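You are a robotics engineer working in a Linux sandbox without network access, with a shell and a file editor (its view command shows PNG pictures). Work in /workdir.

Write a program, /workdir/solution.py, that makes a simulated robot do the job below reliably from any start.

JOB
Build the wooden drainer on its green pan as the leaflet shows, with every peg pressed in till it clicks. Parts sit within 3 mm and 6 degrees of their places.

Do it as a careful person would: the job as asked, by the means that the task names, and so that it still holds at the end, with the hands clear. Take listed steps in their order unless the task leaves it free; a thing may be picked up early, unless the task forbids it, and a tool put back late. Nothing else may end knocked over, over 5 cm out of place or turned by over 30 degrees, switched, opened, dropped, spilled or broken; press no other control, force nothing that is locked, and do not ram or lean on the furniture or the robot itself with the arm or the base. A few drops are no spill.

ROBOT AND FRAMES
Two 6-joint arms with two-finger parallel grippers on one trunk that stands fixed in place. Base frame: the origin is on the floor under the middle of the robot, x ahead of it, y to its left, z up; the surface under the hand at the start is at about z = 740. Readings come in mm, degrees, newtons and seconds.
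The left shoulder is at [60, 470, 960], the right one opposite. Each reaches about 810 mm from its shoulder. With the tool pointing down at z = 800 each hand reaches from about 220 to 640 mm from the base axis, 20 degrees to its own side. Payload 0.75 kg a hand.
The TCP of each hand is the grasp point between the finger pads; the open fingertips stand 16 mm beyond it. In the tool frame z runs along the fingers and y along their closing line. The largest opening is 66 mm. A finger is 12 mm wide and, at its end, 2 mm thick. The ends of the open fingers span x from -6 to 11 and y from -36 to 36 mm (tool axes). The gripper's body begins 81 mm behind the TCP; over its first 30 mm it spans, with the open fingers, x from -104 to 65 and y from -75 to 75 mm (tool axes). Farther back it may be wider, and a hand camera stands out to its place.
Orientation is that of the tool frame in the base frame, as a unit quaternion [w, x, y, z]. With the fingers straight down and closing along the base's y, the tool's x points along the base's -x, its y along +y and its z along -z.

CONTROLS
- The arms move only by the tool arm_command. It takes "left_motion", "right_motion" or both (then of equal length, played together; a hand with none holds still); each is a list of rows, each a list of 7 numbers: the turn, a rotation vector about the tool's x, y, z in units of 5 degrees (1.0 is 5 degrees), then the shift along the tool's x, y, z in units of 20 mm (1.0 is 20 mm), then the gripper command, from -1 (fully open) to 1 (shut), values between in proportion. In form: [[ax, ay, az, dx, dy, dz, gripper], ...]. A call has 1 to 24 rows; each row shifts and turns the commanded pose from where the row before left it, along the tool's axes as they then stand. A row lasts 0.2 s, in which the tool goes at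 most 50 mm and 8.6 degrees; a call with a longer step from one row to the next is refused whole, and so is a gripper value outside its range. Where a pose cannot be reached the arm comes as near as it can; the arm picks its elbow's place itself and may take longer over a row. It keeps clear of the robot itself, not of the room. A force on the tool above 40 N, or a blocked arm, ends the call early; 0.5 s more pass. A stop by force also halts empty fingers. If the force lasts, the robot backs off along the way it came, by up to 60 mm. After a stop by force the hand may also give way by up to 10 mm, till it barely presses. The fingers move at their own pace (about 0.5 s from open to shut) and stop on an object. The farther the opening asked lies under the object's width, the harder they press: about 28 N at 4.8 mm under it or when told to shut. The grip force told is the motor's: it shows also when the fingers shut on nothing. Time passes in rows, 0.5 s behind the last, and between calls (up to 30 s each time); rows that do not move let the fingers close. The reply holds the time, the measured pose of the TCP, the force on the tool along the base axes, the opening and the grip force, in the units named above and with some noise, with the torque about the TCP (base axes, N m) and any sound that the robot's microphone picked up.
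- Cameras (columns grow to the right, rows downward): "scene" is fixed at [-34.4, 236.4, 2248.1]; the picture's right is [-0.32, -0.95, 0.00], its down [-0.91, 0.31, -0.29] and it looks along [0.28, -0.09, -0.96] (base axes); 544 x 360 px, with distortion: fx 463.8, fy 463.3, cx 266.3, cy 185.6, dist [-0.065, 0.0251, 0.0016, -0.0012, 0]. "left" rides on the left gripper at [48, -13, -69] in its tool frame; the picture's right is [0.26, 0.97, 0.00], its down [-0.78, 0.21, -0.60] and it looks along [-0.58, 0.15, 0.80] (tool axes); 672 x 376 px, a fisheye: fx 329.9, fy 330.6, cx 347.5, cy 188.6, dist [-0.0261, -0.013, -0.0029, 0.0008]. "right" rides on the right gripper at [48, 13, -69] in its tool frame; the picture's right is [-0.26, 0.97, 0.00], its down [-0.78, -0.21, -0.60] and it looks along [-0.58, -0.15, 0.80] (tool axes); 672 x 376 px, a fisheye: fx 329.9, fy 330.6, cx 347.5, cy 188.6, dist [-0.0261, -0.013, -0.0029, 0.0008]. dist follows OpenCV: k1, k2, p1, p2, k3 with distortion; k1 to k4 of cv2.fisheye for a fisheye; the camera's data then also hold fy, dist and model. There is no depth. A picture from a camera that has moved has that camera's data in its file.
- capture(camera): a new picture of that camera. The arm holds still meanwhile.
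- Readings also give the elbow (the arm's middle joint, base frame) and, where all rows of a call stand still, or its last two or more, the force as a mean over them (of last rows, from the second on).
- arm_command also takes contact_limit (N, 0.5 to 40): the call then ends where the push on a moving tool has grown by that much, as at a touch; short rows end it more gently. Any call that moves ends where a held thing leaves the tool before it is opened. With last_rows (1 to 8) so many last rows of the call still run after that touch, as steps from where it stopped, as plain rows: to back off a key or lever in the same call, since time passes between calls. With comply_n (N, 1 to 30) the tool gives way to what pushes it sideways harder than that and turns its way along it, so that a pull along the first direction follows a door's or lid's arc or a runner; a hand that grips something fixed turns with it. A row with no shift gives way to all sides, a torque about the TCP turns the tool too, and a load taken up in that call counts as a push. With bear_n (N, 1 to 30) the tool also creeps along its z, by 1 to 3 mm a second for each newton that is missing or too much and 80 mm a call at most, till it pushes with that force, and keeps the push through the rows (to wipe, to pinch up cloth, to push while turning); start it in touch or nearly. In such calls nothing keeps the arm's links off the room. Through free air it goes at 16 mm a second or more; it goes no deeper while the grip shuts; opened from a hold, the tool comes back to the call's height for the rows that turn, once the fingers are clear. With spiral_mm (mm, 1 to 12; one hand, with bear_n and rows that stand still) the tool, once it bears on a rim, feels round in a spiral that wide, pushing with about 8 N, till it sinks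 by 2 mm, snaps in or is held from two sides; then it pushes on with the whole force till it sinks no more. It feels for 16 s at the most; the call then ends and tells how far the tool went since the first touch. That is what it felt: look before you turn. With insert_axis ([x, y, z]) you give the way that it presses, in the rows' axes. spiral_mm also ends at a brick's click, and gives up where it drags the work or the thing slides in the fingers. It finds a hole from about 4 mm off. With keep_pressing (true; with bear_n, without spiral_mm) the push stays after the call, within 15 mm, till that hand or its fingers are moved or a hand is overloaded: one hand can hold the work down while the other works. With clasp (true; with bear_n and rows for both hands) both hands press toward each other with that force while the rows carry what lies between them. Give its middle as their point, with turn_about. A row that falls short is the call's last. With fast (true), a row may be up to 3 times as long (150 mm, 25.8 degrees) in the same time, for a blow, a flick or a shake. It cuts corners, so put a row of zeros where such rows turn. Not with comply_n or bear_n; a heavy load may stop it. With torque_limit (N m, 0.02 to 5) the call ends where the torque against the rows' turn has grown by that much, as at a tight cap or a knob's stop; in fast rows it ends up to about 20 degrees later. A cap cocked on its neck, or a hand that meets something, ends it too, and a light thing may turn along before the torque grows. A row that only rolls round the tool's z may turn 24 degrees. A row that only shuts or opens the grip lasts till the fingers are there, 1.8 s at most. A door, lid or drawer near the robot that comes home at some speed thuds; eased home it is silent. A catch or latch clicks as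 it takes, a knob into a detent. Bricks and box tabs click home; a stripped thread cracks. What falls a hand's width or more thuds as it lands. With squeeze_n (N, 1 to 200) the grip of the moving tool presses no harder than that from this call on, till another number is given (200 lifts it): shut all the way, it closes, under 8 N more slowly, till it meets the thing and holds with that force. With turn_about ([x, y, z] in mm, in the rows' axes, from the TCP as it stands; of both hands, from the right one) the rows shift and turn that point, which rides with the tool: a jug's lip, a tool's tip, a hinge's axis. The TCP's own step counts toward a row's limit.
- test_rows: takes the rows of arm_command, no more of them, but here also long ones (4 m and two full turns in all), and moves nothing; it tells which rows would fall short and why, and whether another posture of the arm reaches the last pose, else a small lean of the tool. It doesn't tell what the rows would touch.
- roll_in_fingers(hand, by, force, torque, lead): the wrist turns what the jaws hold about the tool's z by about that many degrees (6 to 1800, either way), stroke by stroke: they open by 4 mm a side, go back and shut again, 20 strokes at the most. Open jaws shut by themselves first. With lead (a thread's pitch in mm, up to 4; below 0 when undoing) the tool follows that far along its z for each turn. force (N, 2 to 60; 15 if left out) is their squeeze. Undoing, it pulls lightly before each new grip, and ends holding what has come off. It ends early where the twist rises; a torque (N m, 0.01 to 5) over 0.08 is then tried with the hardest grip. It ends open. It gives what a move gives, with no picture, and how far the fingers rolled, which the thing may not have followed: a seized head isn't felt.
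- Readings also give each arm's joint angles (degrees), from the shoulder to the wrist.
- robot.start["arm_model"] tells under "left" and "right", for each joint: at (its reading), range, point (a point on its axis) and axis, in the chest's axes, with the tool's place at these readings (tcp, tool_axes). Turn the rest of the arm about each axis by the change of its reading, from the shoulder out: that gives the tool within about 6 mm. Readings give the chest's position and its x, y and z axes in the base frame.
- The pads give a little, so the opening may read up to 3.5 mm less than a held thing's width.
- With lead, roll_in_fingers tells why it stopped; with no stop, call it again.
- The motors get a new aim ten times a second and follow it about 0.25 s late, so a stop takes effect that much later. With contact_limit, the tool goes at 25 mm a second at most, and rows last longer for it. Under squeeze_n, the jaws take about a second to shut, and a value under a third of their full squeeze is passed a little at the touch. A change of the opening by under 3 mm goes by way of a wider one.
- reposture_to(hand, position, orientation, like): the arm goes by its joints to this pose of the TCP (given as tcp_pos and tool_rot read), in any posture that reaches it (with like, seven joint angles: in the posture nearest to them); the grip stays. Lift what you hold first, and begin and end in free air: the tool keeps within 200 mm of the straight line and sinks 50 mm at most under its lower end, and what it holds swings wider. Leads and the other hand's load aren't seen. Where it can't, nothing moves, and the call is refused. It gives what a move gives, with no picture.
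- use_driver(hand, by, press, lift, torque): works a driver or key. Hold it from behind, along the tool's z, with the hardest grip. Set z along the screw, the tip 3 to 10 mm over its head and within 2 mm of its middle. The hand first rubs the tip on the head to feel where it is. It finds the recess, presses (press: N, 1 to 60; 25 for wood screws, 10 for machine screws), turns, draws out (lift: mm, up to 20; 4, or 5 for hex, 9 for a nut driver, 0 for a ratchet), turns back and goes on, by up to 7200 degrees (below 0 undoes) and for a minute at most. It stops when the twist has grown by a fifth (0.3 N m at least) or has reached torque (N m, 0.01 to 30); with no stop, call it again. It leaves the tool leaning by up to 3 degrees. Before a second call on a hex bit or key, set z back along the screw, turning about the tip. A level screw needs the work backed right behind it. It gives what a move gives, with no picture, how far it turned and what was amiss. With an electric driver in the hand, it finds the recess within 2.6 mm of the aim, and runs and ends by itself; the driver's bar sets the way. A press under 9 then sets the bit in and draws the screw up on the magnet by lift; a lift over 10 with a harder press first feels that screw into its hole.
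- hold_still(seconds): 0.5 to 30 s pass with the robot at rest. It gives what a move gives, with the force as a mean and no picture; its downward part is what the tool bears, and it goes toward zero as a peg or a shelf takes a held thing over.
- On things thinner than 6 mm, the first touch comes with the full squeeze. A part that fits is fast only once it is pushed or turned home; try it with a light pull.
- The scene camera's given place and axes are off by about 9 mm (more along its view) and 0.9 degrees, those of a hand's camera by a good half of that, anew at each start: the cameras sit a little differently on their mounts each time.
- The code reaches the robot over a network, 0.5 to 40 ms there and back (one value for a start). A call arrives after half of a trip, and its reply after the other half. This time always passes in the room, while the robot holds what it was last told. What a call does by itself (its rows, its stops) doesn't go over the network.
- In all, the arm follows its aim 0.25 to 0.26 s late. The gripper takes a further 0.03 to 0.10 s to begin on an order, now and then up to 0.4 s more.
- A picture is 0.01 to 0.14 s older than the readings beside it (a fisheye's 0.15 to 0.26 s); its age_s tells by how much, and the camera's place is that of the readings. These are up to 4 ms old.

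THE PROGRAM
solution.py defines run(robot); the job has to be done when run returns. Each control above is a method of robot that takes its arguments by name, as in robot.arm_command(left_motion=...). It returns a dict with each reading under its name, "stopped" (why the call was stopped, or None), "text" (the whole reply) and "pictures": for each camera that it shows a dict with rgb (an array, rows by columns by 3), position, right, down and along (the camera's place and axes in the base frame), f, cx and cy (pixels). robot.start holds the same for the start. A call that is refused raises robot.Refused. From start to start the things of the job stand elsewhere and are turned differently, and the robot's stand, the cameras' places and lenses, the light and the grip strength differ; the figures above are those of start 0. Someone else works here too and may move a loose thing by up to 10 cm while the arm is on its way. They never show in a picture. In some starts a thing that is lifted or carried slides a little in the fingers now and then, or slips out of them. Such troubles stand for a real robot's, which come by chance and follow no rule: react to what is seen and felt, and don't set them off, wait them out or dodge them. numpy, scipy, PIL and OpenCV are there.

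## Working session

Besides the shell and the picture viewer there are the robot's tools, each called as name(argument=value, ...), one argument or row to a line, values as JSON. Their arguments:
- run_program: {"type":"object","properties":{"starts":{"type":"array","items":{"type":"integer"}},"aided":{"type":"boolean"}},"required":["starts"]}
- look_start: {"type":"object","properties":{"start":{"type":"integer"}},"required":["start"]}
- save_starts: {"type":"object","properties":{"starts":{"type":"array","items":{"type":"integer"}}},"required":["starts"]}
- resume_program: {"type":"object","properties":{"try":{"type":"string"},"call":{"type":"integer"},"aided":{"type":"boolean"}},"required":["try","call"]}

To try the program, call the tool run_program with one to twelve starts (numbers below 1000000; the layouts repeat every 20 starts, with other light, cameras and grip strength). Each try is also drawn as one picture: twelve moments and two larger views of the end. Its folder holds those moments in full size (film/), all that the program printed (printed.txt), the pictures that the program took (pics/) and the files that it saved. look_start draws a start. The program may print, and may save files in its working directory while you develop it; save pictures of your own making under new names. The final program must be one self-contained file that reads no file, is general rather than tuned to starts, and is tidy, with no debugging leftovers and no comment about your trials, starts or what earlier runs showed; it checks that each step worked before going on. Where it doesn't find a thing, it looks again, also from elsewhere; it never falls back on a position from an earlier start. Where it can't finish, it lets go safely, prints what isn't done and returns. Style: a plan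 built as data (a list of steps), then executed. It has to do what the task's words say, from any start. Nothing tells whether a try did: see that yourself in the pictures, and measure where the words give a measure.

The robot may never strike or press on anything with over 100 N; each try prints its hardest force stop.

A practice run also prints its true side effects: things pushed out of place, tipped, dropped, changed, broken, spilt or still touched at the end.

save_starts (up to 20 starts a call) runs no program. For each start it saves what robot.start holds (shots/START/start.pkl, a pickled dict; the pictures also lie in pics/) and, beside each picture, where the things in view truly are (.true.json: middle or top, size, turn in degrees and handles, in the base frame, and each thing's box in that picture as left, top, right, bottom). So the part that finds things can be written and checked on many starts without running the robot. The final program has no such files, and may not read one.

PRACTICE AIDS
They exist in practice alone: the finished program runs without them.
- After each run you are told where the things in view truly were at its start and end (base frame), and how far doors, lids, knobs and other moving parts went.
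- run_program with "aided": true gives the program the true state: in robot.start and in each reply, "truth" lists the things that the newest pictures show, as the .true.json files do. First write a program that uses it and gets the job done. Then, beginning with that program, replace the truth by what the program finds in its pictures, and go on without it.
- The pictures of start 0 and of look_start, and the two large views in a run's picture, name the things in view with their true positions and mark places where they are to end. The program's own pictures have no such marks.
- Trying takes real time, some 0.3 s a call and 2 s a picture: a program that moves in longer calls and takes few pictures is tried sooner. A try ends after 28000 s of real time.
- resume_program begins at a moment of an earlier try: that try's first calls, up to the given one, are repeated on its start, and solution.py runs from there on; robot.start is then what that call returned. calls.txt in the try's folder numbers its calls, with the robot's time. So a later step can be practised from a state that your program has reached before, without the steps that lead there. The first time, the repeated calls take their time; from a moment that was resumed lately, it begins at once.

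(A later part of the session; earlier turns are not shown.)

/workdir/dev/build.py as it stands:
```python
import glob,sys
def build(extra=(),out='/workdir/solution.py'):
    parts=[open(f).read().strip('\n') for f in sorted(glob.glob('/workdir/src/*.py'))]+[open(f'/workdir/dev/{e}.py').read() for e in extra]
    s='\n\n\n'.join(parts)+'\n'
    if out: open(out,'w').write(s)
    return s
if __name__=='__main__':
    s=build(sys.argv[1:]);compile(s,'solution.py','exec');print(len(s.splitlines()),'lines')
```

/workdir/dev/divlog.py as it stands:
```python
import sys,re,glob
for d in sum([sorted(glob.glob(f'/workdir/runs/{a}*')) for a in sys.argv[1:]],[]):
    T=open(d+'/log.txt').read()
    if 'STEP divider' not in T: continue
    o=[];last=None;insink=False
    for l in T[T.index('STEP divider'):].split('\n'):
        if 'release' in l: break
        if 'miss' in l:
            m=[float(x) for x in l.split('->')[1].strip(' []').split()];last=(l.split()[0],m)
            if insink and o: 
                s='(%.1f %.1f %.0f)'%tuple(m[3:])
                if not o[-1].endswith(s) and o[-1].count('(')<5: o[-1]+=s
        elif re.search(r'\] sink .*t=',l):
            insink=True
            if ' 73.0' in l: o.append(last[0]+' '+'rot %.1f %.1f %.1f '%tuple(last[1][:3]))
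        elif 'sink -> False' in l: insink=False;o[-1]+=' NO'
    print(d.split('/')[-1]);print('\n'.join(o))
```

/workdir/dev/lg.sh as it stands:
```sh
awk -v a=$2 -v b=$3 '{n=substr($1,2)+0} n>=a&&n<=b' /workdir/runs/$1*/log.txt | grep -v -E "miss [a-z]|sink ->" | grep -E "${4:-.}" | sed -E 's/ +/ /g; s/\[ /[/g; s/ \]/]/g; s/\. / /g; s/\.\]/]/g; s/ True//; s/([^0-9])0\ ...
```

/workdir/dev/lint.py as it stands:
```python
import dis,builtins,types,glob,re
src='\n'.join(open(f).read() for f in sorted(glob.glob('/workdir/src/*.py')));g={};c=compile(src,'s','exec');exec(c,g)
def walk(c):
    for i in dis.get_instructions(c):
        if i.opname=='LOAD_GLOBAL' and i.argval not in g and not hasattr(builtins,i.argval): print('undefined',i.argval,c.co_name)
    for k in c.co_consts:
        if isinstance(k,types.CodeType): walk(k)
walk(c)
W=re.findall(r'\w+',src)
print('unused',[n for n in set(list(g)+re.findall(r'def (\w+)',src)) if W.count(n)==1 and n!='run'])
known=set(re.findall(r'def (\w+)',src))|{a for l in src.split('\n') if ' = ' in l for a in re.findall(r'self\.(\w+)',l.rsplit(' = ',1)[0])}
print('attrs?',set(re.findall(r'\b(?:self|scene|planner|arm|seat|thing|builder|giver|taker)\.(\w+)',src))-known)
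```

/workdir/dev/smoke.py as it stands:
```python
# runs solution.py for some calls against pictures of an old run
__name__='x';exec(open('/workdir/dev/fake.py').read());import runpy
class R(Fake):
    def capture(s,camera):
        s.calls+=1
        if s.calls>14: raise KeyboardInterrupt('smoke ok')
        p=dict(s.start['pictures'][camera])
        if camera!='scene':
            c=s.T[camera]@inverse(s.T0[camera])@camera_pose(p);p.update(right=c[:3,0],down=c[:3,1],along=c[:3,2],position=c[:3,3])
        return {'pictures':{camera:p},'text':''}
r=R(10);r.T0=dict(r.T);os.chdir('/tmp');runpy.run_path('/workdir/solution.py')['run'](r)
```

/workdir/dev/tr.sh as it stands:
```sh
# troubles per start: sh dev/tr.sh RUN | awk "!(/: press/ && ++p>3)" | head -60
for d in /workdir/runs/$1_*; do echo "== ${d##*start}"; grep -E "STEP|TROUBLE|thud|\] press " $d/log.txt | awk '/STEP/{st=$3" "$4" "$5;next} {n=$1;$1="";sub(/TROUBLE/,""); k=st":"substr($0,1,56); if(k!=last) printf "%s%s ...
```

```bash
cd /workdir && export OMP_NUM_THREADS=1 OPENBLAS_NUM_THREADS=1; python dev/divlog.py 030 031 032 033; cp -r src bak/src9; python dev/build.py debug; python dev/lint.py; python dev/smoke.py 2>&1 | tail -3
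```

```text
030_start109
[855] rot -0.0 -0.2 -0.1 (-0.3 -3.0 78)(0.3 -0.0 69)(0.7 -0.7 51)(0.6 -0.8 26)(-0.3 -1.5 1)
031_start99
[973] rot -0.1 -0.3 0.2 (3.3 -2.2 78)(1.2 0.9 69)(0.7 0.7 47)(1.2 -0.5 25)(1.1 -0.8 -1)
032_start105
[1328] rot 0.6 0.5 -0.1 (0.2 0.6 68)(-0.9 0.9 51)(-0.7 0.1 27)(-1.0 0.6 13)
033_start98
[1104] rot 0.1 0.0 -0.0 (-0.5 1.0 79)(2.3 1.0 79)(1.0 1.1 79)(0.0 -0.1 80) NO
[1154] rot 0.1 0.1 -0.2 (-0.5 -0.2 79)(1.6 -2.0 80)(0.5 -1.9 80)(-0.6 -0.2 80) NO
[1196] rot 0.0 0.1 0.1 (0.3 0.4 80)(-1.4 0.6 70)(-1.0 0.3 54)(-0.6 -0.6 29)(-0.4 -0.9 7)
2442 lines
unused []
attrs? {'arm'}
KeyboardInterrupt: smoke ok

calls 17 sim 36s real 6s cpu 7s
```

run_program(
  starts=[117,118,119,120,121,123,124,125,128,134],
)

```text
start 117: the program ran to its end; ended at 1726 s after 1222 calls; force stops 0; side effects: none; picture: runs/034_start117/film.png
truly, at the start (base frame, mm): green drainer pan middle [570.0, 74.0, 747.0], turned -88.0 degrees; notched bearer middle [547.0, 361.0, 761.0], turned -84.0 degrees; notched bearer middle [580.0, 274.0, 749.0], turned 89.0 degrees; plate rail middle [498.0, 513.0, 760.0], turned -3.0 degrees; plate rail middle [542.0, 411.0, 760.0], turned 6.0 degrees; glass rail middle [537.0, 461.0, 760.0], turned 6.0 degrees; cream cutlery pot middle [642.0, -377.0, 790.0], turned 159.0 degrees; green pot divider middle [625.0, -198.0, 798.0], turned -90.0 degrees; short drainer peg middle [420.0, -168.0, 786.0], turned -90.0 degrees; short drainer peg middle [420.0, -214.0, 786.0], turned -90.0 degrees; short drainer peg middle [420.0, -260.0, 786.0], turned -90.0 degrees; short drainer peg middle [420.0, -306.0, 786.0], turned -90.0 degrees; short drainer peg middle [420.0, -352.0, 786.0], turned -90.0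 degrees; short drainer peg middle [468.0, -168.0, 786.0], turned -90.0 degrees; short drainer peg middle [468.0, -214.0, 786.0], turned -90.0 degrees; short drainer peg middle [468.0, -260.0, 786.0], turned -90.0 degrees
truly, at the end (base frame, mm): green drainer pan middle [553.0, 65.0, 747.0], turned -90.0 degrees; notched bearer middle [554.0, 194.0, 758.0], turned -90.0 degrees; notched bearer middle [554.0, 4.0, 758.0], turned -90.0 degrees; plate rail middle [492.0, 99.0, 765.0], turned -90.0 degrees; plate rail middle [553.0, 99.0, 765.0], turned -90.0 degrees; glass rail middle [615.0, 99.0, 765.0], turned -90.0 degrees; cream cutlery pot middle [553.0, -67.0, 787.0], turned 90.0 degrees; green pot divider middle [552.0, -68.0, 799.0], turned -90.0 degrees; short drainer peg middle [553.0, 171.0, 801.0], turned 26.0 degrees; short drainer peg middle [553.0, 135.0, 801.0], turned 32.0 degrees; short drainer peg middle [553.0, 99.0, 801.0], turned 45.0 degrees; short drainer peg middle [553.0, 63.0, 801.0], turned -89.0 degrees; short drainer peg middle [553.0, 26.0, 801.0], turned -77.0 degrees; short drainer peg middle [492.0, 171.0, 801.0], turned -91.0 degrees; short drainer peg middle [492.0, 135.0, 801.0], turned 31.0 degrees; short drainer peg middle [492.0, 99.0, 801.0], turned -89.0 degrees
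The drainer is built.
calls 1222 sim 1726s real 3012s cpu 150s

start 118: the program ran to its end; ended at 1706 s after 1163 calls; force stops 0; side effects: none; picture: runs/034_start118/film.png
truly, at the start (base frame, mm): green drainer pan middle [471.0, 114.0, 747.0], turned -89.0 degrees; notched bearer middle [298.0, 290.0, 758.0], turned 8.0 degrees; notched bearer middle [435.0, 346.0, 761.0], turned -93.0 degrees; plate rail middle [501.0, 671.0, 752.0], turned -150.0 degrees; plate rail middle [441.0, 445.0, 760.0], turned -3.0 degrees; glass rail middle [407.0, 495.0, 760.0], turned 175.0 degrees; cream cutlery pot middle [352.0, -408.0, 782.0], turned 81.0 degrees; green pot divider middle [525.0, -148.0, 798.0], turned -90.0 degrees; short drainer peg middle [320.0, -118.0, 786.0], turned -90.0 degrees; short drainer peg middle [320.0, -164.0, 786.0], turned -90.0 degrees; short drainer peg middle [320.0, -210.0, 786.0], turned -90.0 degrees; short drainer peg middle [320.0, -256.0, 786.0], turned -90.0 degrees; short drainer peg middle [320.0, -302.0, 786.0], turned -90.0 degrees; short drainer peg middle [368.0, -118.0, 786.0], turned -90.0 degrees; short drainer peg middle [368.0, -164.0, 786.0], turned -90.0 degrees; short drainer peg middle [368.0, -210.0, 786.0], turned -90.0 degrees
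truly, at the end (base frame, mm): green drainer pan middle [471.0, 114.0, 747.0], turned -89.0 degrees; notched bearer middle [469.0, 244.0, 758.0], turned 91.0 degrees; notched bearer middle [473.0, 54.0, 758.0], turned -89.0 degrees; plate rail middle [409.0, 147.0, 765.0], turned 91.0 degrees; plate rail middle [471.0, 149.0, 765.0], turned -89.0 degrees; glass rail middle [533.0, 150.0, 765.0], turned 91.0 degrees; cream cutlery pot middle [475.0, -18.0, 787.0], turned -89.0 degrees; green pot divider middle [475.0, -17.0, 799.0], turned -89.0 degrees; short drainer peg middle [469.0, 221.0, 801.0], turned -60.0 degrees; short drainer peg middle [470.0, 185.0, 801.0], turned -88.0 degrees; short drainer peg middle [471.0, 149.0, 801.0], turned -36.0 degrees; short drainer peg middle [471.0, 113.0, 801.0], turned -31.0 degrees; short drainer peg middle [472.0, 77.0, 801.0], turned 59.0 degrees; short drainer peg middle [408.0, 220.0, 801.0], turned -165.0 degrees; short drainer peg middle [409.0, 183.0, 801.0], turned -163.0 degrees; short drainer peg middle [409.0, 147.0, 802.0], turned 123.0 degrees
The drainer is built.
calls 1163 sim 1706s real 2997s cpu 163s

start 119: the program ran to its end; ended at 1500 s after 1025 calls; force stops 0; side effects: none; picture: runs/034_start119/film.png
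truly, at the start (base frame, mm): green drainer pan middle [452.0, 115.0, 747.0], turned -95.0 degrees; notched bearer middle [532.0, 419.0, 761.0], turned -84.0 degrees; notched bearer middle [388.0, 342.0, 761.0], turned 100.0 degrees; plate rail middle [557.0, 672.0, 752.0], turned 126.0 degrees; plate rail middle [494.0, 453.0, 760.0], turned 8.0 degrees; glass rail middle [414.0, 501.0, 760.0], turned 7.0 degrees; cream cutlery pot middle [600.0, -307.0, 789.0], turned 42.0 degrees; green pot divider middle [525.0, -148.0, 798.0], turned -90.0 degrees; short drainer peg middle [320.0, -118.0, 786.0], turned -90.0 degrees; short drainer peg middle [320.0, -164.0, 786.0], turned -90.0 degrees; short drainer peg middle [320.0, -210.0, 786.0], turned -90.0 degrees; short drainer peg middle [320.0, -256.0, 786.0], turned -90.0 degrees; short drainer peg middle [320.0, -302.0, 786.0], turned -90.0 degrees; short drainer peg middle [368.0, -118.0, 786.0], turned -90.0 degrees; short drainer peg middle [368.0, -164.0, 786.0], turned -90.0 degrees; short drainer peg middle [368.0, -210.0, 786.0], turned -90.0 degrees
truly, at the end (base frame, mm): green drainer pan middle [452.0, 115.0, 747.0], turned -95.0 degrees; notched bearer middle [447.0, 54.0, 758.0], turned -95.0 degrees; notched bearer middle [464.0, 244.0, 758.0], turned 85.0 degrees; plate rail middle [394.0, 154.0, 765.0], turned 85.0 degrees; plate rail middle [455.0, 149.0, 765.0], turned -95.0 degrees; glass rail middle [517.0, 143.0, 765.0], turned -95.0 degrees; cream cutlery pot middle [441.0, -17.0, 787.0], turned 86.0 degrees; green pot divider middle [441.0, -17.0, 799.0], turned -95.0 degrees; short drainer peg middle [461.0, 221.0, 801.0], turned -67.0 degrees; short drainer peg middle [458.0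, 185.0, 801.0], turned -94.0 degrees; short drainer peg middle [455.0, 149.0, 801.0], turned -116.0 degrees; short drainer peg middle [452.0, 113.0, 801.0], turned -43.0 degrees; short drainer peg middle [449.0, 77.0, 801.0], turned 24.0 degrees; short drainer peg middle [400.0, 226.0, 801.0], turned -36.0 degrees; short drainer peg middle [397.0, 190.0, 801.0], turned -140.0 degrees; short drainer peg middle [394.0, 154.0, 801.0], turned -81.0 degrees
The drainer is built.
calls 1025 sim 1500s real 2574s cpu 163s

start 120: the program ran to its end; ended at 1901 s after 773 calls; force stops 0; side effects: none; picture: runs/034_start120/film.png
truly, at the start (base frame, mm): green drainer pan middle [444.0, 112.0, 747.0], turned -95.0 degrees; notched bearer middle [476.0, 428.0, 761.0], turned -94.0 degrees; notched bearer middle [408.0, 361.0, 761.0], turned -93.0 degrees; plate rail middle [398.0, 640.0, 757.0], turned -141.0 degrees; plate rail middle [296.0, 154.0, 752.0], turned -90.0 degrees; glass rail middle [416.0, 510.0, 760.0], turned -3.0 degrees; cream cutlery pot middle [558.0, -278.0, 790.0], turned -12.0 degrees; green pot divider middle [525.0, -148.0, 798.0], turned -90.0 degrees; short drainer peg middle [320.0, -118.0, 786.0], turned -90.0 degrees; short drainer peg middle [320.0, -164.0, 786.0], turned -90.0 degrees; short drainer peg middle [320.0, -210.0, 786.0], turned -90.0 degrees; short drainer peg middle [320.0, -256.0, 786.0], turned -90.0 degrees; short drainer peg middle [320.0, -302.0, 786.0], turned -90.0 degrees; short drainer peg middle [368.0, -118.0, 786.0], turned -90.0 degrees; short drainer peg middle [368.0, -164.0, 786.0], turned -90.0 degrees; short drainer peg middle [368.0, -210.0, 786.0], turned -90.0 degrees
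truly, at the end (base frame, mm): green drainer pan middle [444.0, 112.0, 747.0], turned -95.0 degrees; notched bearer middle [476.0, 428.0, 761.0], turned -94.0 degrees; notched bearer middle [453.0, 276.0, 760.0], turned -95.0 degrees; plate rail middle [398.0, 640.0, 757.0], turned -141.0 degrees; plate rail middle [296.0, 154.0, 752.0], turned -90.0 degrees; glass rail middle [416.0, 510.0, 760.0], turned -3.0 degrees; cream cutlery pot middle [558.0, -278.0, 790.0], turned -12.0 degrees; green pot divider middle [525.0, -148.0, 798.0], turned -90.0 degrees; short drainer peg middle [320.0, -118.0, 786.0], turned -90.0 degrees; short drainer peg middle [320.0, -164.0, 786.0], turned -90.0 degrees; short drainer peg middle [320.0, -210.0, 786.0], turned -90.0 degrees; short drainer peg middle [320.0, -256.0, 786.0], turned -90.0 degrees; short drainer peg middle [320.0, -302.0, 786.0], turned -90.0 degrees; short drainer peg middle [368.0, -118.0, 786.0], turned -90.0 degrees; short drainer peg middle [368.0, -164.0, 786.0], turned -90.0 degrees; short drainer peg middle [368.0, -210.0, 786.0], turned -90.0 degrees
Not done: fit the bearer 1; have the pan within reach for th
calls 773 sim 1901s real 2335s cpu 309s

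start 121: the program ran to its end; ended at 1382 s after 932 calls; force stops 0; side effects: none; picture: runs/034_start121/film.png
truly, at the start (base frame, mm): green drainer pan middle [470.0, 18.0, 747.0], turned -87.0 degrees; notched bearer middle [301.0, 206.0, 760.0], turned -14.0 degrees; notched bearer middle [500.0, 237.0, 761.0], turned 91.0 degrees; plate rail middle [491.0, 492.0, 750.0], turned -10.0 degrees; plate rail middle [448.0, 340.0, 760.0], turned -2.0 degrees; glass rail middle [450.0, 390.0, 760.0], turned -2.0 degrees; cream cutlery pot middle [566.0, -409.0, 790.0], turned 144.0 degrees; green pot divider middle [525.0, -248.0, 798.0], turned -90.0 degrees; short drainer peg middle [320.0, -218.0, 786.0], turned -90.0 degrees; short drainer peg middle [320.0, -264.0, 786.0], turned -90.0 degrees; short drainer peg middle [320.0, -310.0, 786.0], turned -90.0 degrees; short drainer peg middle [320.0, -356.0, 786.0], turned -90.0 degrees; short drainer peg middle [320.0, -402.0, 786.0], turned -90.0 degrees; short drainer peg middle [368.0, -218.0, 786.0], turned -90.0 degrees; short drainer peg middle [368.0, -264.0, 786.0], turned -90.0 degrees; short drainer peg middle [368.0, -310.0, 786.0], turned -90.0 degrees
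truly, at the end (base frame, mm): green drainer pan middle [456.0, 12.0, 747.0], turned -87.0 degrees; notched bearer middle [450.0, 141.0, 758.0], turned 93.0 degrees; notched bearer middle [460.0, -48.0, 758.0], turned 93.0 degrees; plate rail middle [393.0, 43.0, 765.0], turned 93.0 degrees; plate rail middle [454.0, 46.0, 765.0], turned -87.0 degrees; glass rail middle [516.0, 50.0, 765.0], turned -87.0 degrees; cream cutlery pot middle [463.0, -120.0, 787.0], turned 93.0 degrees; green pot divider middle [463.0, -120.0, 799.0], turned -87.0 degrees; short drainer peg middle [450.0, 117.0, 801.0], turned 17.0 degrees; short drainer peg middle [452.0, 82.0, 801.0], turned -14.0 degrees; short drainer peg middle [454.0, 45.0, 801.0], turned 7.0 degrees; short drainer peg middle [456.0, 10.0, 801.0], turned 32.0 degrees; short drainer peg middle [458.0, -26.0, 801.0], turned -41.0 degrees; short drainer peg middle [389.0, 115.0, 801.0], turned -40.0 degrees; short drainer peg middle [391.0, 78.0, 801.0], turned -59.0 degrees; short drainer peg middle [393.0, 43.0, 801.0], turned -57.0 degrees
The drainer is built.
calls 932 sim 1382s real 2437s cpu 142s

start 123: the program ran to its end; ended at 1498 s after 1060 calls; force stops 0; side effects: none; picture: runs/034_start123/film.png
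truly, at the start (base frame, mm): green drainer pan middle [460.0, 70.0, 747.0], turned -90.0 degrees; notched bearer middle [511.0, 309.0, 761.0], turned -62.0 degrees; notched bearer middle [488.0, 697.0, 753.0], turned 130.0 degrees; plate rail middle [440.0, 500.0, 760.0], turned 0.0 degrees; plate rail middle [440.0, 400.0, 760.0], turned 0.0 degrees; glass rail middle [440.0, 450.0, 760.0], turned 0.0 degrees; cream cutlery pot middle [488.0, -440.0, 782.0], turned 120.0 degrees; green pot divider middle [525.0, -198.0, 798.0], turned -90.0 degrees; short drainer peg middle [320.0, -168.0, 786.0], turned -90.0 degrees; short drainer peg middle [320.0, -214.0, 786.0], turned -90.0 degrees; short drainer peg middle [320.0, -260.0, 786.0], turned -90.0 degrees; short drainer peg middle [320.0, -306.0, 786.0], turned -90.0 degrees; short drainer peg middle [320.0, -352.0, 786.0], turned -90.0 degrees; short drainer peg middle [368.0, -168.0, 786.0], turned -90.0 degrees; short drainer peg middle [368.0, -214.0, 786.0], turned -90.0 degrees; short drainer peg middle [368.0, -260.0, 786.0], turned -90.0 degrees
truly, at the end (base frame, mm): green drainer pan middle [460.0, 70.0, 747.0], turned -90.0 degrees; notched bearer middle [460.0, 200.0, 758.0], turned -90.0 degrees; notched bearer middle [459.0, 10.0, 758.0], turned 90.0 degrees; plate rail middle [397.0, 104.0, 765.0], turned -90.0 degrees; plate rail middle [459.0, 104.0, 765.0], turned -90.0 degrees; glass rail middle [521.0, 104.0, 765.0], turned -90.0 degrees; cream cutlery pot middle [459.0, -63.0, 787.0], turned 90.0 degrees; green pot divider middle [459.0, -63.0, 799.0], turned -90.0 degrees; short drainer peg middle [459.0, 176.0, 801.0], turned -74.0 degrees; short drainer peg middle [459.0,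 140.0, 801.0], turned 15.0 degrees; short drainer peg middle [459.0, 104.0, 801.0], turned 58.0 degrees; short drainer peg middle [459.0, 68.0, 801.0], turned -152.0 degrees; short drainer peg middle [459.0, 32.0, 801.0], turned -167.0 degrees; short drainer peg middle [397.0, 176.0, 801.0], turned 14.0 degrees; short drainer peg middle [397.0, 140.0, 801.0], turned 46.0 degrees; short drainer peg middle [397.0, 104.0, 801.0], turned -134.0 degrees
The drainer is built.
calls 1060 sim 1498s real 2624s cpu 147s

start 124: the program ran to its end; ended at 1694 s after 1128 calls; force stops 4, the hardest at 40 N; side effects: none; picture: runs/034_start124/film.png
truly, at the start (base frame, mm): green drainer pan middle [574.0, -30.0, 747.0], turned -90.0 degrees; notched bearer middle [598.0, 243.0, 761.0], turned -94.0 degrees; notched bearer middle [424.0, -42.0, 753.0], turned 6.0 degrees; plate rail middle [593.0, 405.0, 760.0], turned -173.0 degrees; plate rail middle [602.0, 292.0, 760.0], turned -4.0 degrees; glass rail middle [606.0, 342.0, 760.0], turned -4.0 degrees; cream cutlery pot middle [692.0, -472.0, 790.0], turned -113.0 degrees; green pot divider middle [675.0, -298.0, 798.0], turned -90.0 degrees; short drainer peg middle [470.0, -268.0, 786.0], turned -90.0 degrees; short drainer peg middle [470.0, -314.0, 786.0], turned -90.0 degrees; short drainer peg middle [470.0, -360.0, 786.0], turned -90.0 degrees; short drainer peg middle [470.0, -406.0, 786.0], turned -90.0 degrees; short drainer peg middle [470.0, -452.0, 786.0], turned -90.0 degrees; short drainer peg middle [518.0, -268.0, 786.0], turned -90.0 degrees; short drainer peg middle [518.0, -314.0, 786.0], turned -90.0 degrees; short drainer peg middle [518.0, -360.0, 786.0], turned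 -90.0 degrees
truly, at the end (base frame, mm): green drainer pan middle [569.0, -17.0, 747.0], turned -86.0 degrees; notched bearer middle [574.0, -77.0, 758.0], turned 94.0 degrees; notched bearer middle [560.0, 112.0, 758.0], turned 94.0 degrees; plate rail middle [506.0, 13.0, 765.0], turned 94.0 degrees; plate rail middle [567.0, 17.0, 765.0], turned -86.0 degrees; glass rail middle [629.0, 22.0, 765.0], turned -86.0 degrees; cream cutlery pot middle [578.0, -148.0, 787.0], turned -86.0 degrees; green pot divider middle [577.0, -148.0, 799.0], turned -86.0 degrees; short drainer peg middle [561.0, 89.0, 801.0], turned 16.0 degrees; short drainer peg middle [564.0, 53.0, 801.0], turned -101.0 degrees; short drainer peg middle [567.0, 17.0, 801.0], turned -97.0 degrees; short drainer peg middle [569.0, -19.0, 801.0], turned -54.0 degrees; short drainer peg middle [572.0, -55.0, 801.0], turned -41.0 degrees; short drainer peg middle [500.0, 85.0, 801.0], turned -69.0 degrees; short drainer peg middle [503.0, 49.0, 801.0], turned -38.0 degrees; short drainer peg middle [506.0, 13.0, 801.0], turned -53.0 degrees
The drainer is built.
calls 1128 sim 1694s real 2784s cpu 173s

start 125: the program ran to its end; ended at 4159 s after 2441 calls; force stops 0; side effects: none; picture: runs/034_start125/film.png
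truly, at the start (base frame, mm): green drainer pan middle [509.0, 118.0, 747.0], turned -83.0 degrees; notched bearer middle [547.0, 407.0, 761.0], turned 87.0 degrees; notched bearer middle [509.0, 361.0, 761.0], turned -86.0 degrees; plate rail middle [495.0, 560.0, 760.0], turned 4.0 degrees; plate rail middle [340.0, 228.0, 752.0], turned -83.0 degrees; glass rail middle [429.0, 460.0, 760.0], turned 12.0 degrees; cream cutlery pot middle [564.0, -329.0, 790.0], turned 28.0 degrees; green pot divider middle [575.0, -148.0, 798.0], turned -90.0 degrees; short drainer peg middle [370.0, -118.0, 786.0], turned -90.0 degrees; short drainer peg middle [370.0, -164.0, 786.0], turned -90.0 degrees; short drainer peg middle [370.0, -210.0, 786.0], turned -90.0 degrees; short drainer peg middle [370.0, -256.0, 786.0], turned -90.0 degrees; short drainer peg middle [370.0, -302.0, 786.0], turned -90.0 degrees; short drainer peg middle [418.0, -118.0, 786.0], turned -90.0 degrees; short drainer peg middle [418.0, -164.0, 786.0], turned -90.0 degrees; short drainer peg middle [418.0, -210.0, 786.0], turned -90.0 degrees
truly, at the end (base frame, mm): green drainer pan middle [505.0, 117.0, 747.0], turned -83.0 degrees; notched bearer middle [512.0, 57.0, 758.0], turned 97.0 degrees; notched bearer middle [491.0, 246.0, 758.0], turned -83.0 degrees; plate rail middle [440.0, 144.0, 765.0], turned -84.0 degrees; plate rail middle [502.0, 152.0, 765.0], turned -84.0 degrees; glass rail middle [563.0, 159.0, 765.0], turned -83.0 degrees; cream cutlery pot middle [514.0, -34.0, 796.0], turned 97.0 degrees; green pot divider middle [660.0, -329.0, 746.0], turned -14.0 degrees; short drainer peg middle [494.0, 223.0, 801.0], turned -55.0 degrees; short drainer peg middle [498.0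, 188.0, 801.0], turned 113.0 degrees; short drainer peg middle [502.0, 152.0, 801.0], turned 127.0 degrees; short drainer peg middle [506.0, 116.0, 801.0], turned 109.0 degrees; short drainer peg middle [510.0, 80.0, 801.0], turned 128.0 degrees; short drainer peg middle [432.0, 215.0, 801.0], turned 50.0 degrees; short drainer peg middle [436.0, 180.0, 801.0], turned -173.0 degrees; short drainer peg middle [440.0, 144.0, 801.0], turned 128.0 degrees
Not done: fit the divider; have the pan in its place; check 
calls 2441 sim 4159s real 6911s cpu 403s

start 128: the program ran to its end; ended at 2058 s after 1408 calls; force stops 0; side effects: none; picture: runs/034_start128/film.png
truly, at the start (base frame, mm): green drainer pan middle [512.0, 117.0, 747.0], turned -93.0 degrees; notched bearer middle [494.0, 394.0, 761.0], turned -91.0 degrees; notched bearer middle [493.0, 344.0, 761.0], turned -91.0 degrees; plate rail middle [522.0, 714.0, 752.0], turned -157.0 degrees; plate rail middle [495.0, 444.0, 760.0], turned -1.0 degrees; glass rail middle [470.0, 535.0, 760.0], turned 176.0 degrees; cream cutlery pot middle [628.0, -300.0, 790.0], turned -114.0 degrees; green pot divider middle [575.0, -148.0, 798.0], turned -90.0 degrees; short drainer peg middle [370.0, -118.0, 786.0], turned -90.0 degrees; short drainer peg middle [370.0, -164.0, 786.0], turned -90.0 degrees; short drainer peg middle [370.0, -210.0, 786.0], turned -90.0 degrees; short drainer peg middle [370.0, -256.0, 786.0], turned -90.0 degrees; short drainer peg middle [370.0, -302.0, 786.0], turned -90.0 degrees; short drainer peg middle [418.0, -118.0, 786.0], turned -90.0 degrees; short drainer peg middle [418.0, -164.0, 786.0], turned -90.0 degrees; short drainer peg middle [418.0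, -210.0, 786.0], turned -90.0 degrees
truly, at the end (base frame, mm): green drainer pan middle [513.0, 117.0, 747.0], turned -93.0 degrees; notched bearer middle [510.0, 57.0, 758.0], turned -93.0 degrees; notched bearer middle [518.0, 247.0, 758.0], turned -93.0 degrees; plate rail middle [453.0, 155.0, 765.0], turned 87.0 degrees; plate rail middle [514.0, 152.0, 765.0], turned -93.0 degrees; glass rail middle [577.0, 149.0, 765.0], turned -93.0 degrees; cream cutlery pot middle [507.0, -15.0, 787.0], turned -92.0 degrees; green pot divider middle [507.0, -15.0, 799.0], turned -92.0 degrees; short drainer peg middle [518.0, 224.0, 801.0], turned -64.0 degrees; short drainer peg middle [516.0, 188.0, 801.0], turned 103.0 degrees; short drainer peg middle [514.0, 152.0, 801.0], turned 110.0 degrees; short drainer peg middle [513.0, 116.0, 801.0], turned 121.0 degrees; short drainer peg middle [511.0, 80.0, 801.0], turned -152.0 degrees; short drainer peg middle [456.0, 227.0, 801.0], turned -152.0 degrees; short drainer peg middle [454.0, 191.0, 801.0], turned 128.0 degrees; short drainer peg middle [453.0, 155.0, 801.0], turned 104.0 degrees
The drainer is built.
calls 1408 sim 2058s real 3328s cpu 197s

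start 134: the program ran to its end; ended at 1374 s after 975 calls; force stops 0; side effects: none; picture: runs/034_start134/film.png
truly, at the start (base frame, mm): green drainer pan middle [533.0, 29.0, 747.0], turned -83.0 degrees; notched bearer middle [522.0, 321.0, 761.0], turned -90.0 degrees; notched bearer middle [523.0, 271.0, 761.0], turned -90.0 degrees; plate rail middle [473.0, 553.0, 756.0], turned 36.0 degrees; plate rail middle [522.0, 371.0, 760.0], turned 0.0 degrees; glass rail middle [522.0, 421.0, 760.0], turned 0.0 degrees; cream cutlery pot middle [705.0, -355.0, 789.0], turned 109.0 degrees; green pot divider middle [625.0, -248.0, 798.0], turned -90.0 degrees; short drainer peg middle [420.0, -218.0, 786.0], turned -90.0 degrees; short drainer peg middle [420.0, -264.0, 786.0], turned -90.0 degrees; short drainer peg middle [420.0, -310.0, 786.0], turned -90.0 degrees; short drainer peg middle [420.0, -356.0, 786.0], turned -90.0 degrees; short drainer peg middle [420.0, -402.0, 786.0], turned -90.0 degrees; short drainer peg middle [468.0, -218.0, 786.0], turned -90.0 degrees; short drainer peg middle [468.0, -264.0, 786.0], turned -90.0 degrees; short drainer peg middle [468.0, -310.0, 786.0], turned -90.0 degrees
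truly, at the end (base frame, mm): green drainer pan middle [519.0, 22.0, 747.0], turned -83.0 degrees; notched bearer middle [526.0, -37.0, 758.0], turned -83.0 degrees; notched bearer middle [504.0, 151.0, 758.0], turned -83.0 degrees; plate rail middle [454.0, 50.0, 765.0], turned -83.0 degrees; plate rail middle [515.0, 57.0, 765.0], turned -83.0 degrees; glass rail middle [576.0, 64.0, 765.0], turned 97.0 degrees; cream cutlery pot middle [534.0, -108.0, 787.0], turned 97.0 degrees; green pot divider middle [533.0, -109.0, 799.0], turned -83.0 degrees; short drainer peg middle [506.0, 128.0, 801.0], turned -23.0 degrees; short drainer peg middle [510.0, 92.0, 801.0], turned -96.0 degrees; short drainer peg middle [514.0, 56.0, 801.0], turned -96.0 degrees; short drainer peg middle [519.0, 21.0, 801.0], turned -51.0 degrees; short drainer peg middle [523.0, -15.0, 801.0], turned -51.0 degrees; short drainer peg middle [445.0, 121.0, 801.0], turned -81.0 degrees; short drainer peg middle [449.0, 85.0, 801.0], turned -54.0 degrees; short drainer peg middle [454.0, 50.0, 801.0], turned -36.0 degrees
The drainer is built.
calls 975 sim 1374s real 2486s cpu 133s
```

```bash
cd /workdir; sh dev/tr.sh 034 | cut -c1-130 | head -50
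```

```text
== 117
== 118
== 119
== 120
[92] bearer 1 :  the bearer has slipped out of the left hand
[190] bearer 1 :  not found: bearer+++++
[730] bearer 1 :  the left arm was out of reach
[741] bearer 1 :  the bearer is not gripped+
[760] bearer 1 :  the left arm was out of reach+
== 121
== 123
== 124
[120] bearer 1 :  the bearer has slipped out of the left hand
[186] bearer 2 :  the bearer has slipped out of the left hand
[403] front  :  the plate rail has slipped out of the left hand
[708] peg 2 middle:  the right arm was stopped in row 5 (right hand): the f
[713] peg 2 middle:  the right arm was stopped in row 6 (right hand): the f
[756] peg 3 middle:  the right arm was stopped in row 3 (right hand): the f
== 125
[1416] divider  :  the divider does not go in+++++
[2415] divider  :  no way is found to take the divider to its place+++++
== 128
== 134
```

```bash
cd /workdir && sh dev/lg.sh 034_start120 700 742 'mov|trk . bearer|width|saw|TROU|pick|say' | cut -c1-130 | tail -24; python dev/divlog.py 034_start125 | cut -c1-110| head -21
```

```text
[718] mov r [323 47 945] err [1.4 1.5 -1.7] .3deg q [57 25 92 51 31 82]
[719] saw bearer sc.61 sh.80 [242 172 746] 89 169
[720] mov r [216 -465 1040] err [1.9 -0 -.1] .6deg q [0 -40 128 -0 92 1]
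[721] mov l [242 205 959] err [0 2 3.5] .7deg q [-49 7 104 -9 88 -3]
[723] mov l [330 216 937] err [1.4 -.6 -4.1] .5deg q [-33 31 80 -18 110 14]
[724] pick bearer t=1829
[725] mov l [252 180 826] err [2.4 .1 0] .2deg q [-46 18 119 -23 53 64]
[726] trk L bearer sc14 JUMP 63 [-11.7 -1.5 -3 -0 14.8 8.8]
[727] mov l [255 181 780] err [-1.4 -.5 .9] .1deg q [-49 20 127 -23 32 65]
[728] trk L bearer sc62 [-1.6 .2 -.2 -.7 -.9 .4]
[729] say left hand out of reach, approached as far as the arm can: row 4 (row 4: the arm would meet the robot's body; short by 5.
[730] mov l [253 181 780] err [-1.9 .3 -.8] .4deg F [0 0 0] [-2.8, 2.0, -9.7]
[730] TROUBLE the left arm was out of reach
[732] mov l [252 180 820] err [-1.6 -.2 -.5] .5deg F [0 0 0] [-.6, 1.5, -11.1]
[733] pick bearer t=1845
[734] mov l [254 223 821] err [-1.9 -1.7 .8] .2deg q [-55 17 119 8 57 36]
[735] trk L bearer sc53 [-.7 .2 -.1 -5.1 .7 -.3]
[736] mov l [256 219 787] err [-.4 -.4 1] .1deg
[737] trk L bearer sc53 [-.4 -.1 0 .3 .4 -.3]
[738] mov l [256 220 759] err [-.2 .3 -.7] .1deg
[739] trk L bearer sc60 [-.5 -.2 0 -1.6 -.9 1]
[740] mov l [256 220 758] err [.2 1.5 -.4] .4deg
[741] width .1 21.6
[741] TROUBLE the bearer is not gripped
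034_start125
[1306] rot -0.1 0.2 0.1 (3.4 3.9 74)(6.5 0.1 70) NO
[1342] rot 0.2 0.1 -0.1 (-0.1 0.7 78)(-0.5 0.5 66)(-0.8 0.3 53)(-0.8 0.1 28)(0.5 -0.6 17) NO
[1408] rot 0.3 0.4 0.3 (-2.6 1.6 71)(5.7 0.3 69) NO
[1448] rot -0.0 0.1 0.2 (-0.3 0.9 76)(1.3 2.7 77)(-4.3 4.5 70)(-2.9 3.4 62)(-3.0 3.6 58) NO
[1512] rot -0.2 -0.3 0.2 (-0.3 1.5 79)(-1.6 0.3 70)(-1.4 0.2 55)(-1.2 -0.0 33)(-1.4 -0.8 17) NO
[1569] rot -0.1 -0.1 0.1 (-0.6 1.1 74)(-1.2 0.8 58)(-0.3 0.9 56)(-0.6 -0.2 35)(-0.6 0.0 36) NO
[1695] rot 0.1 -0.3 -0.0 (-0.4 1.3 79)(1.5 -0.4 78)(-0.4 -0.8 78)(0.2 -0.4 75)(0.7 -0.9 58) NO
[1773] rot -0.2 -0.2 0.0 (-0.0 0.5 73)(-0.1 0.2 56)(0.2 -1.0 34)(-0.4 -0.2 29)(-0.7 -1.0 16) NO
[1826] rot -0.0 0.0 0.3 (-0.4 1.8 78)(-0.6 0.2 77)(-1.0 0.3 74)(-1.5 1.8 58)(0.3 0.1 36) NO
[1894] rot 0.2 0.4 0.4 (-0.0 0.4 78)(-0.1 0.5 79)(-0.2 -0.6 81)(0.1 1.4 83) NO
[1944] rot 0.1 0.1 0.1 (-0.5 0.6 74)(-0.6 0.4 57)(-6.4 -11.3 32) NO
[1983] rot -0.1 -0.0 0.3 (0.5 -0.4 76)(0.6 -0.3 77)(-0.2 0.6 77)(-0.1 2.0 79) NO
[2034] rot 0.0 -0.1 0.2 (-0.5 2.6 78)(-0.7 0.3 70)(-0.6 0.5 55)(0.3 -0.1 34)(-0.1 -0.6 29) NO
[2106] rot -0.2 -0.2 0.4 (-0.3 0.7 78)(-1.8 -0.7 79)(-1.3 0.6 79)(2.5 -1.0 79) NO
[2159] rot 0.0 -0.1 -0.0 (-1.0 -0.7 76)(-1.9 -0.7 56)(-1.8 -0.9 38)(-1.6 0.4 31)(-1.3 -0.5 17) NO
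[2214] rot -0.2 -0.4 0.3 (-0.6 0.2 79)(-0.5 0.6 79)(-1.6 -0.5 72)(-1.5 -0.4 55)(-0.9 -0.5 33) NO
[2289] rot -0.3 -0.5 0.0 (-0.8 0.8 72)(-0.6 0.5 54)(-0.7 0.4 29)(-0.4 0.3 17)(-0.4 -0.5 17) NO
[2349] rot -0.1 -0.2 0.4 (-0.5 0.5 76)(-3.1 0.6 64)(-0.2 0.6 47)(0.7 0.6 27)(2.7 0.5 16) NO
```

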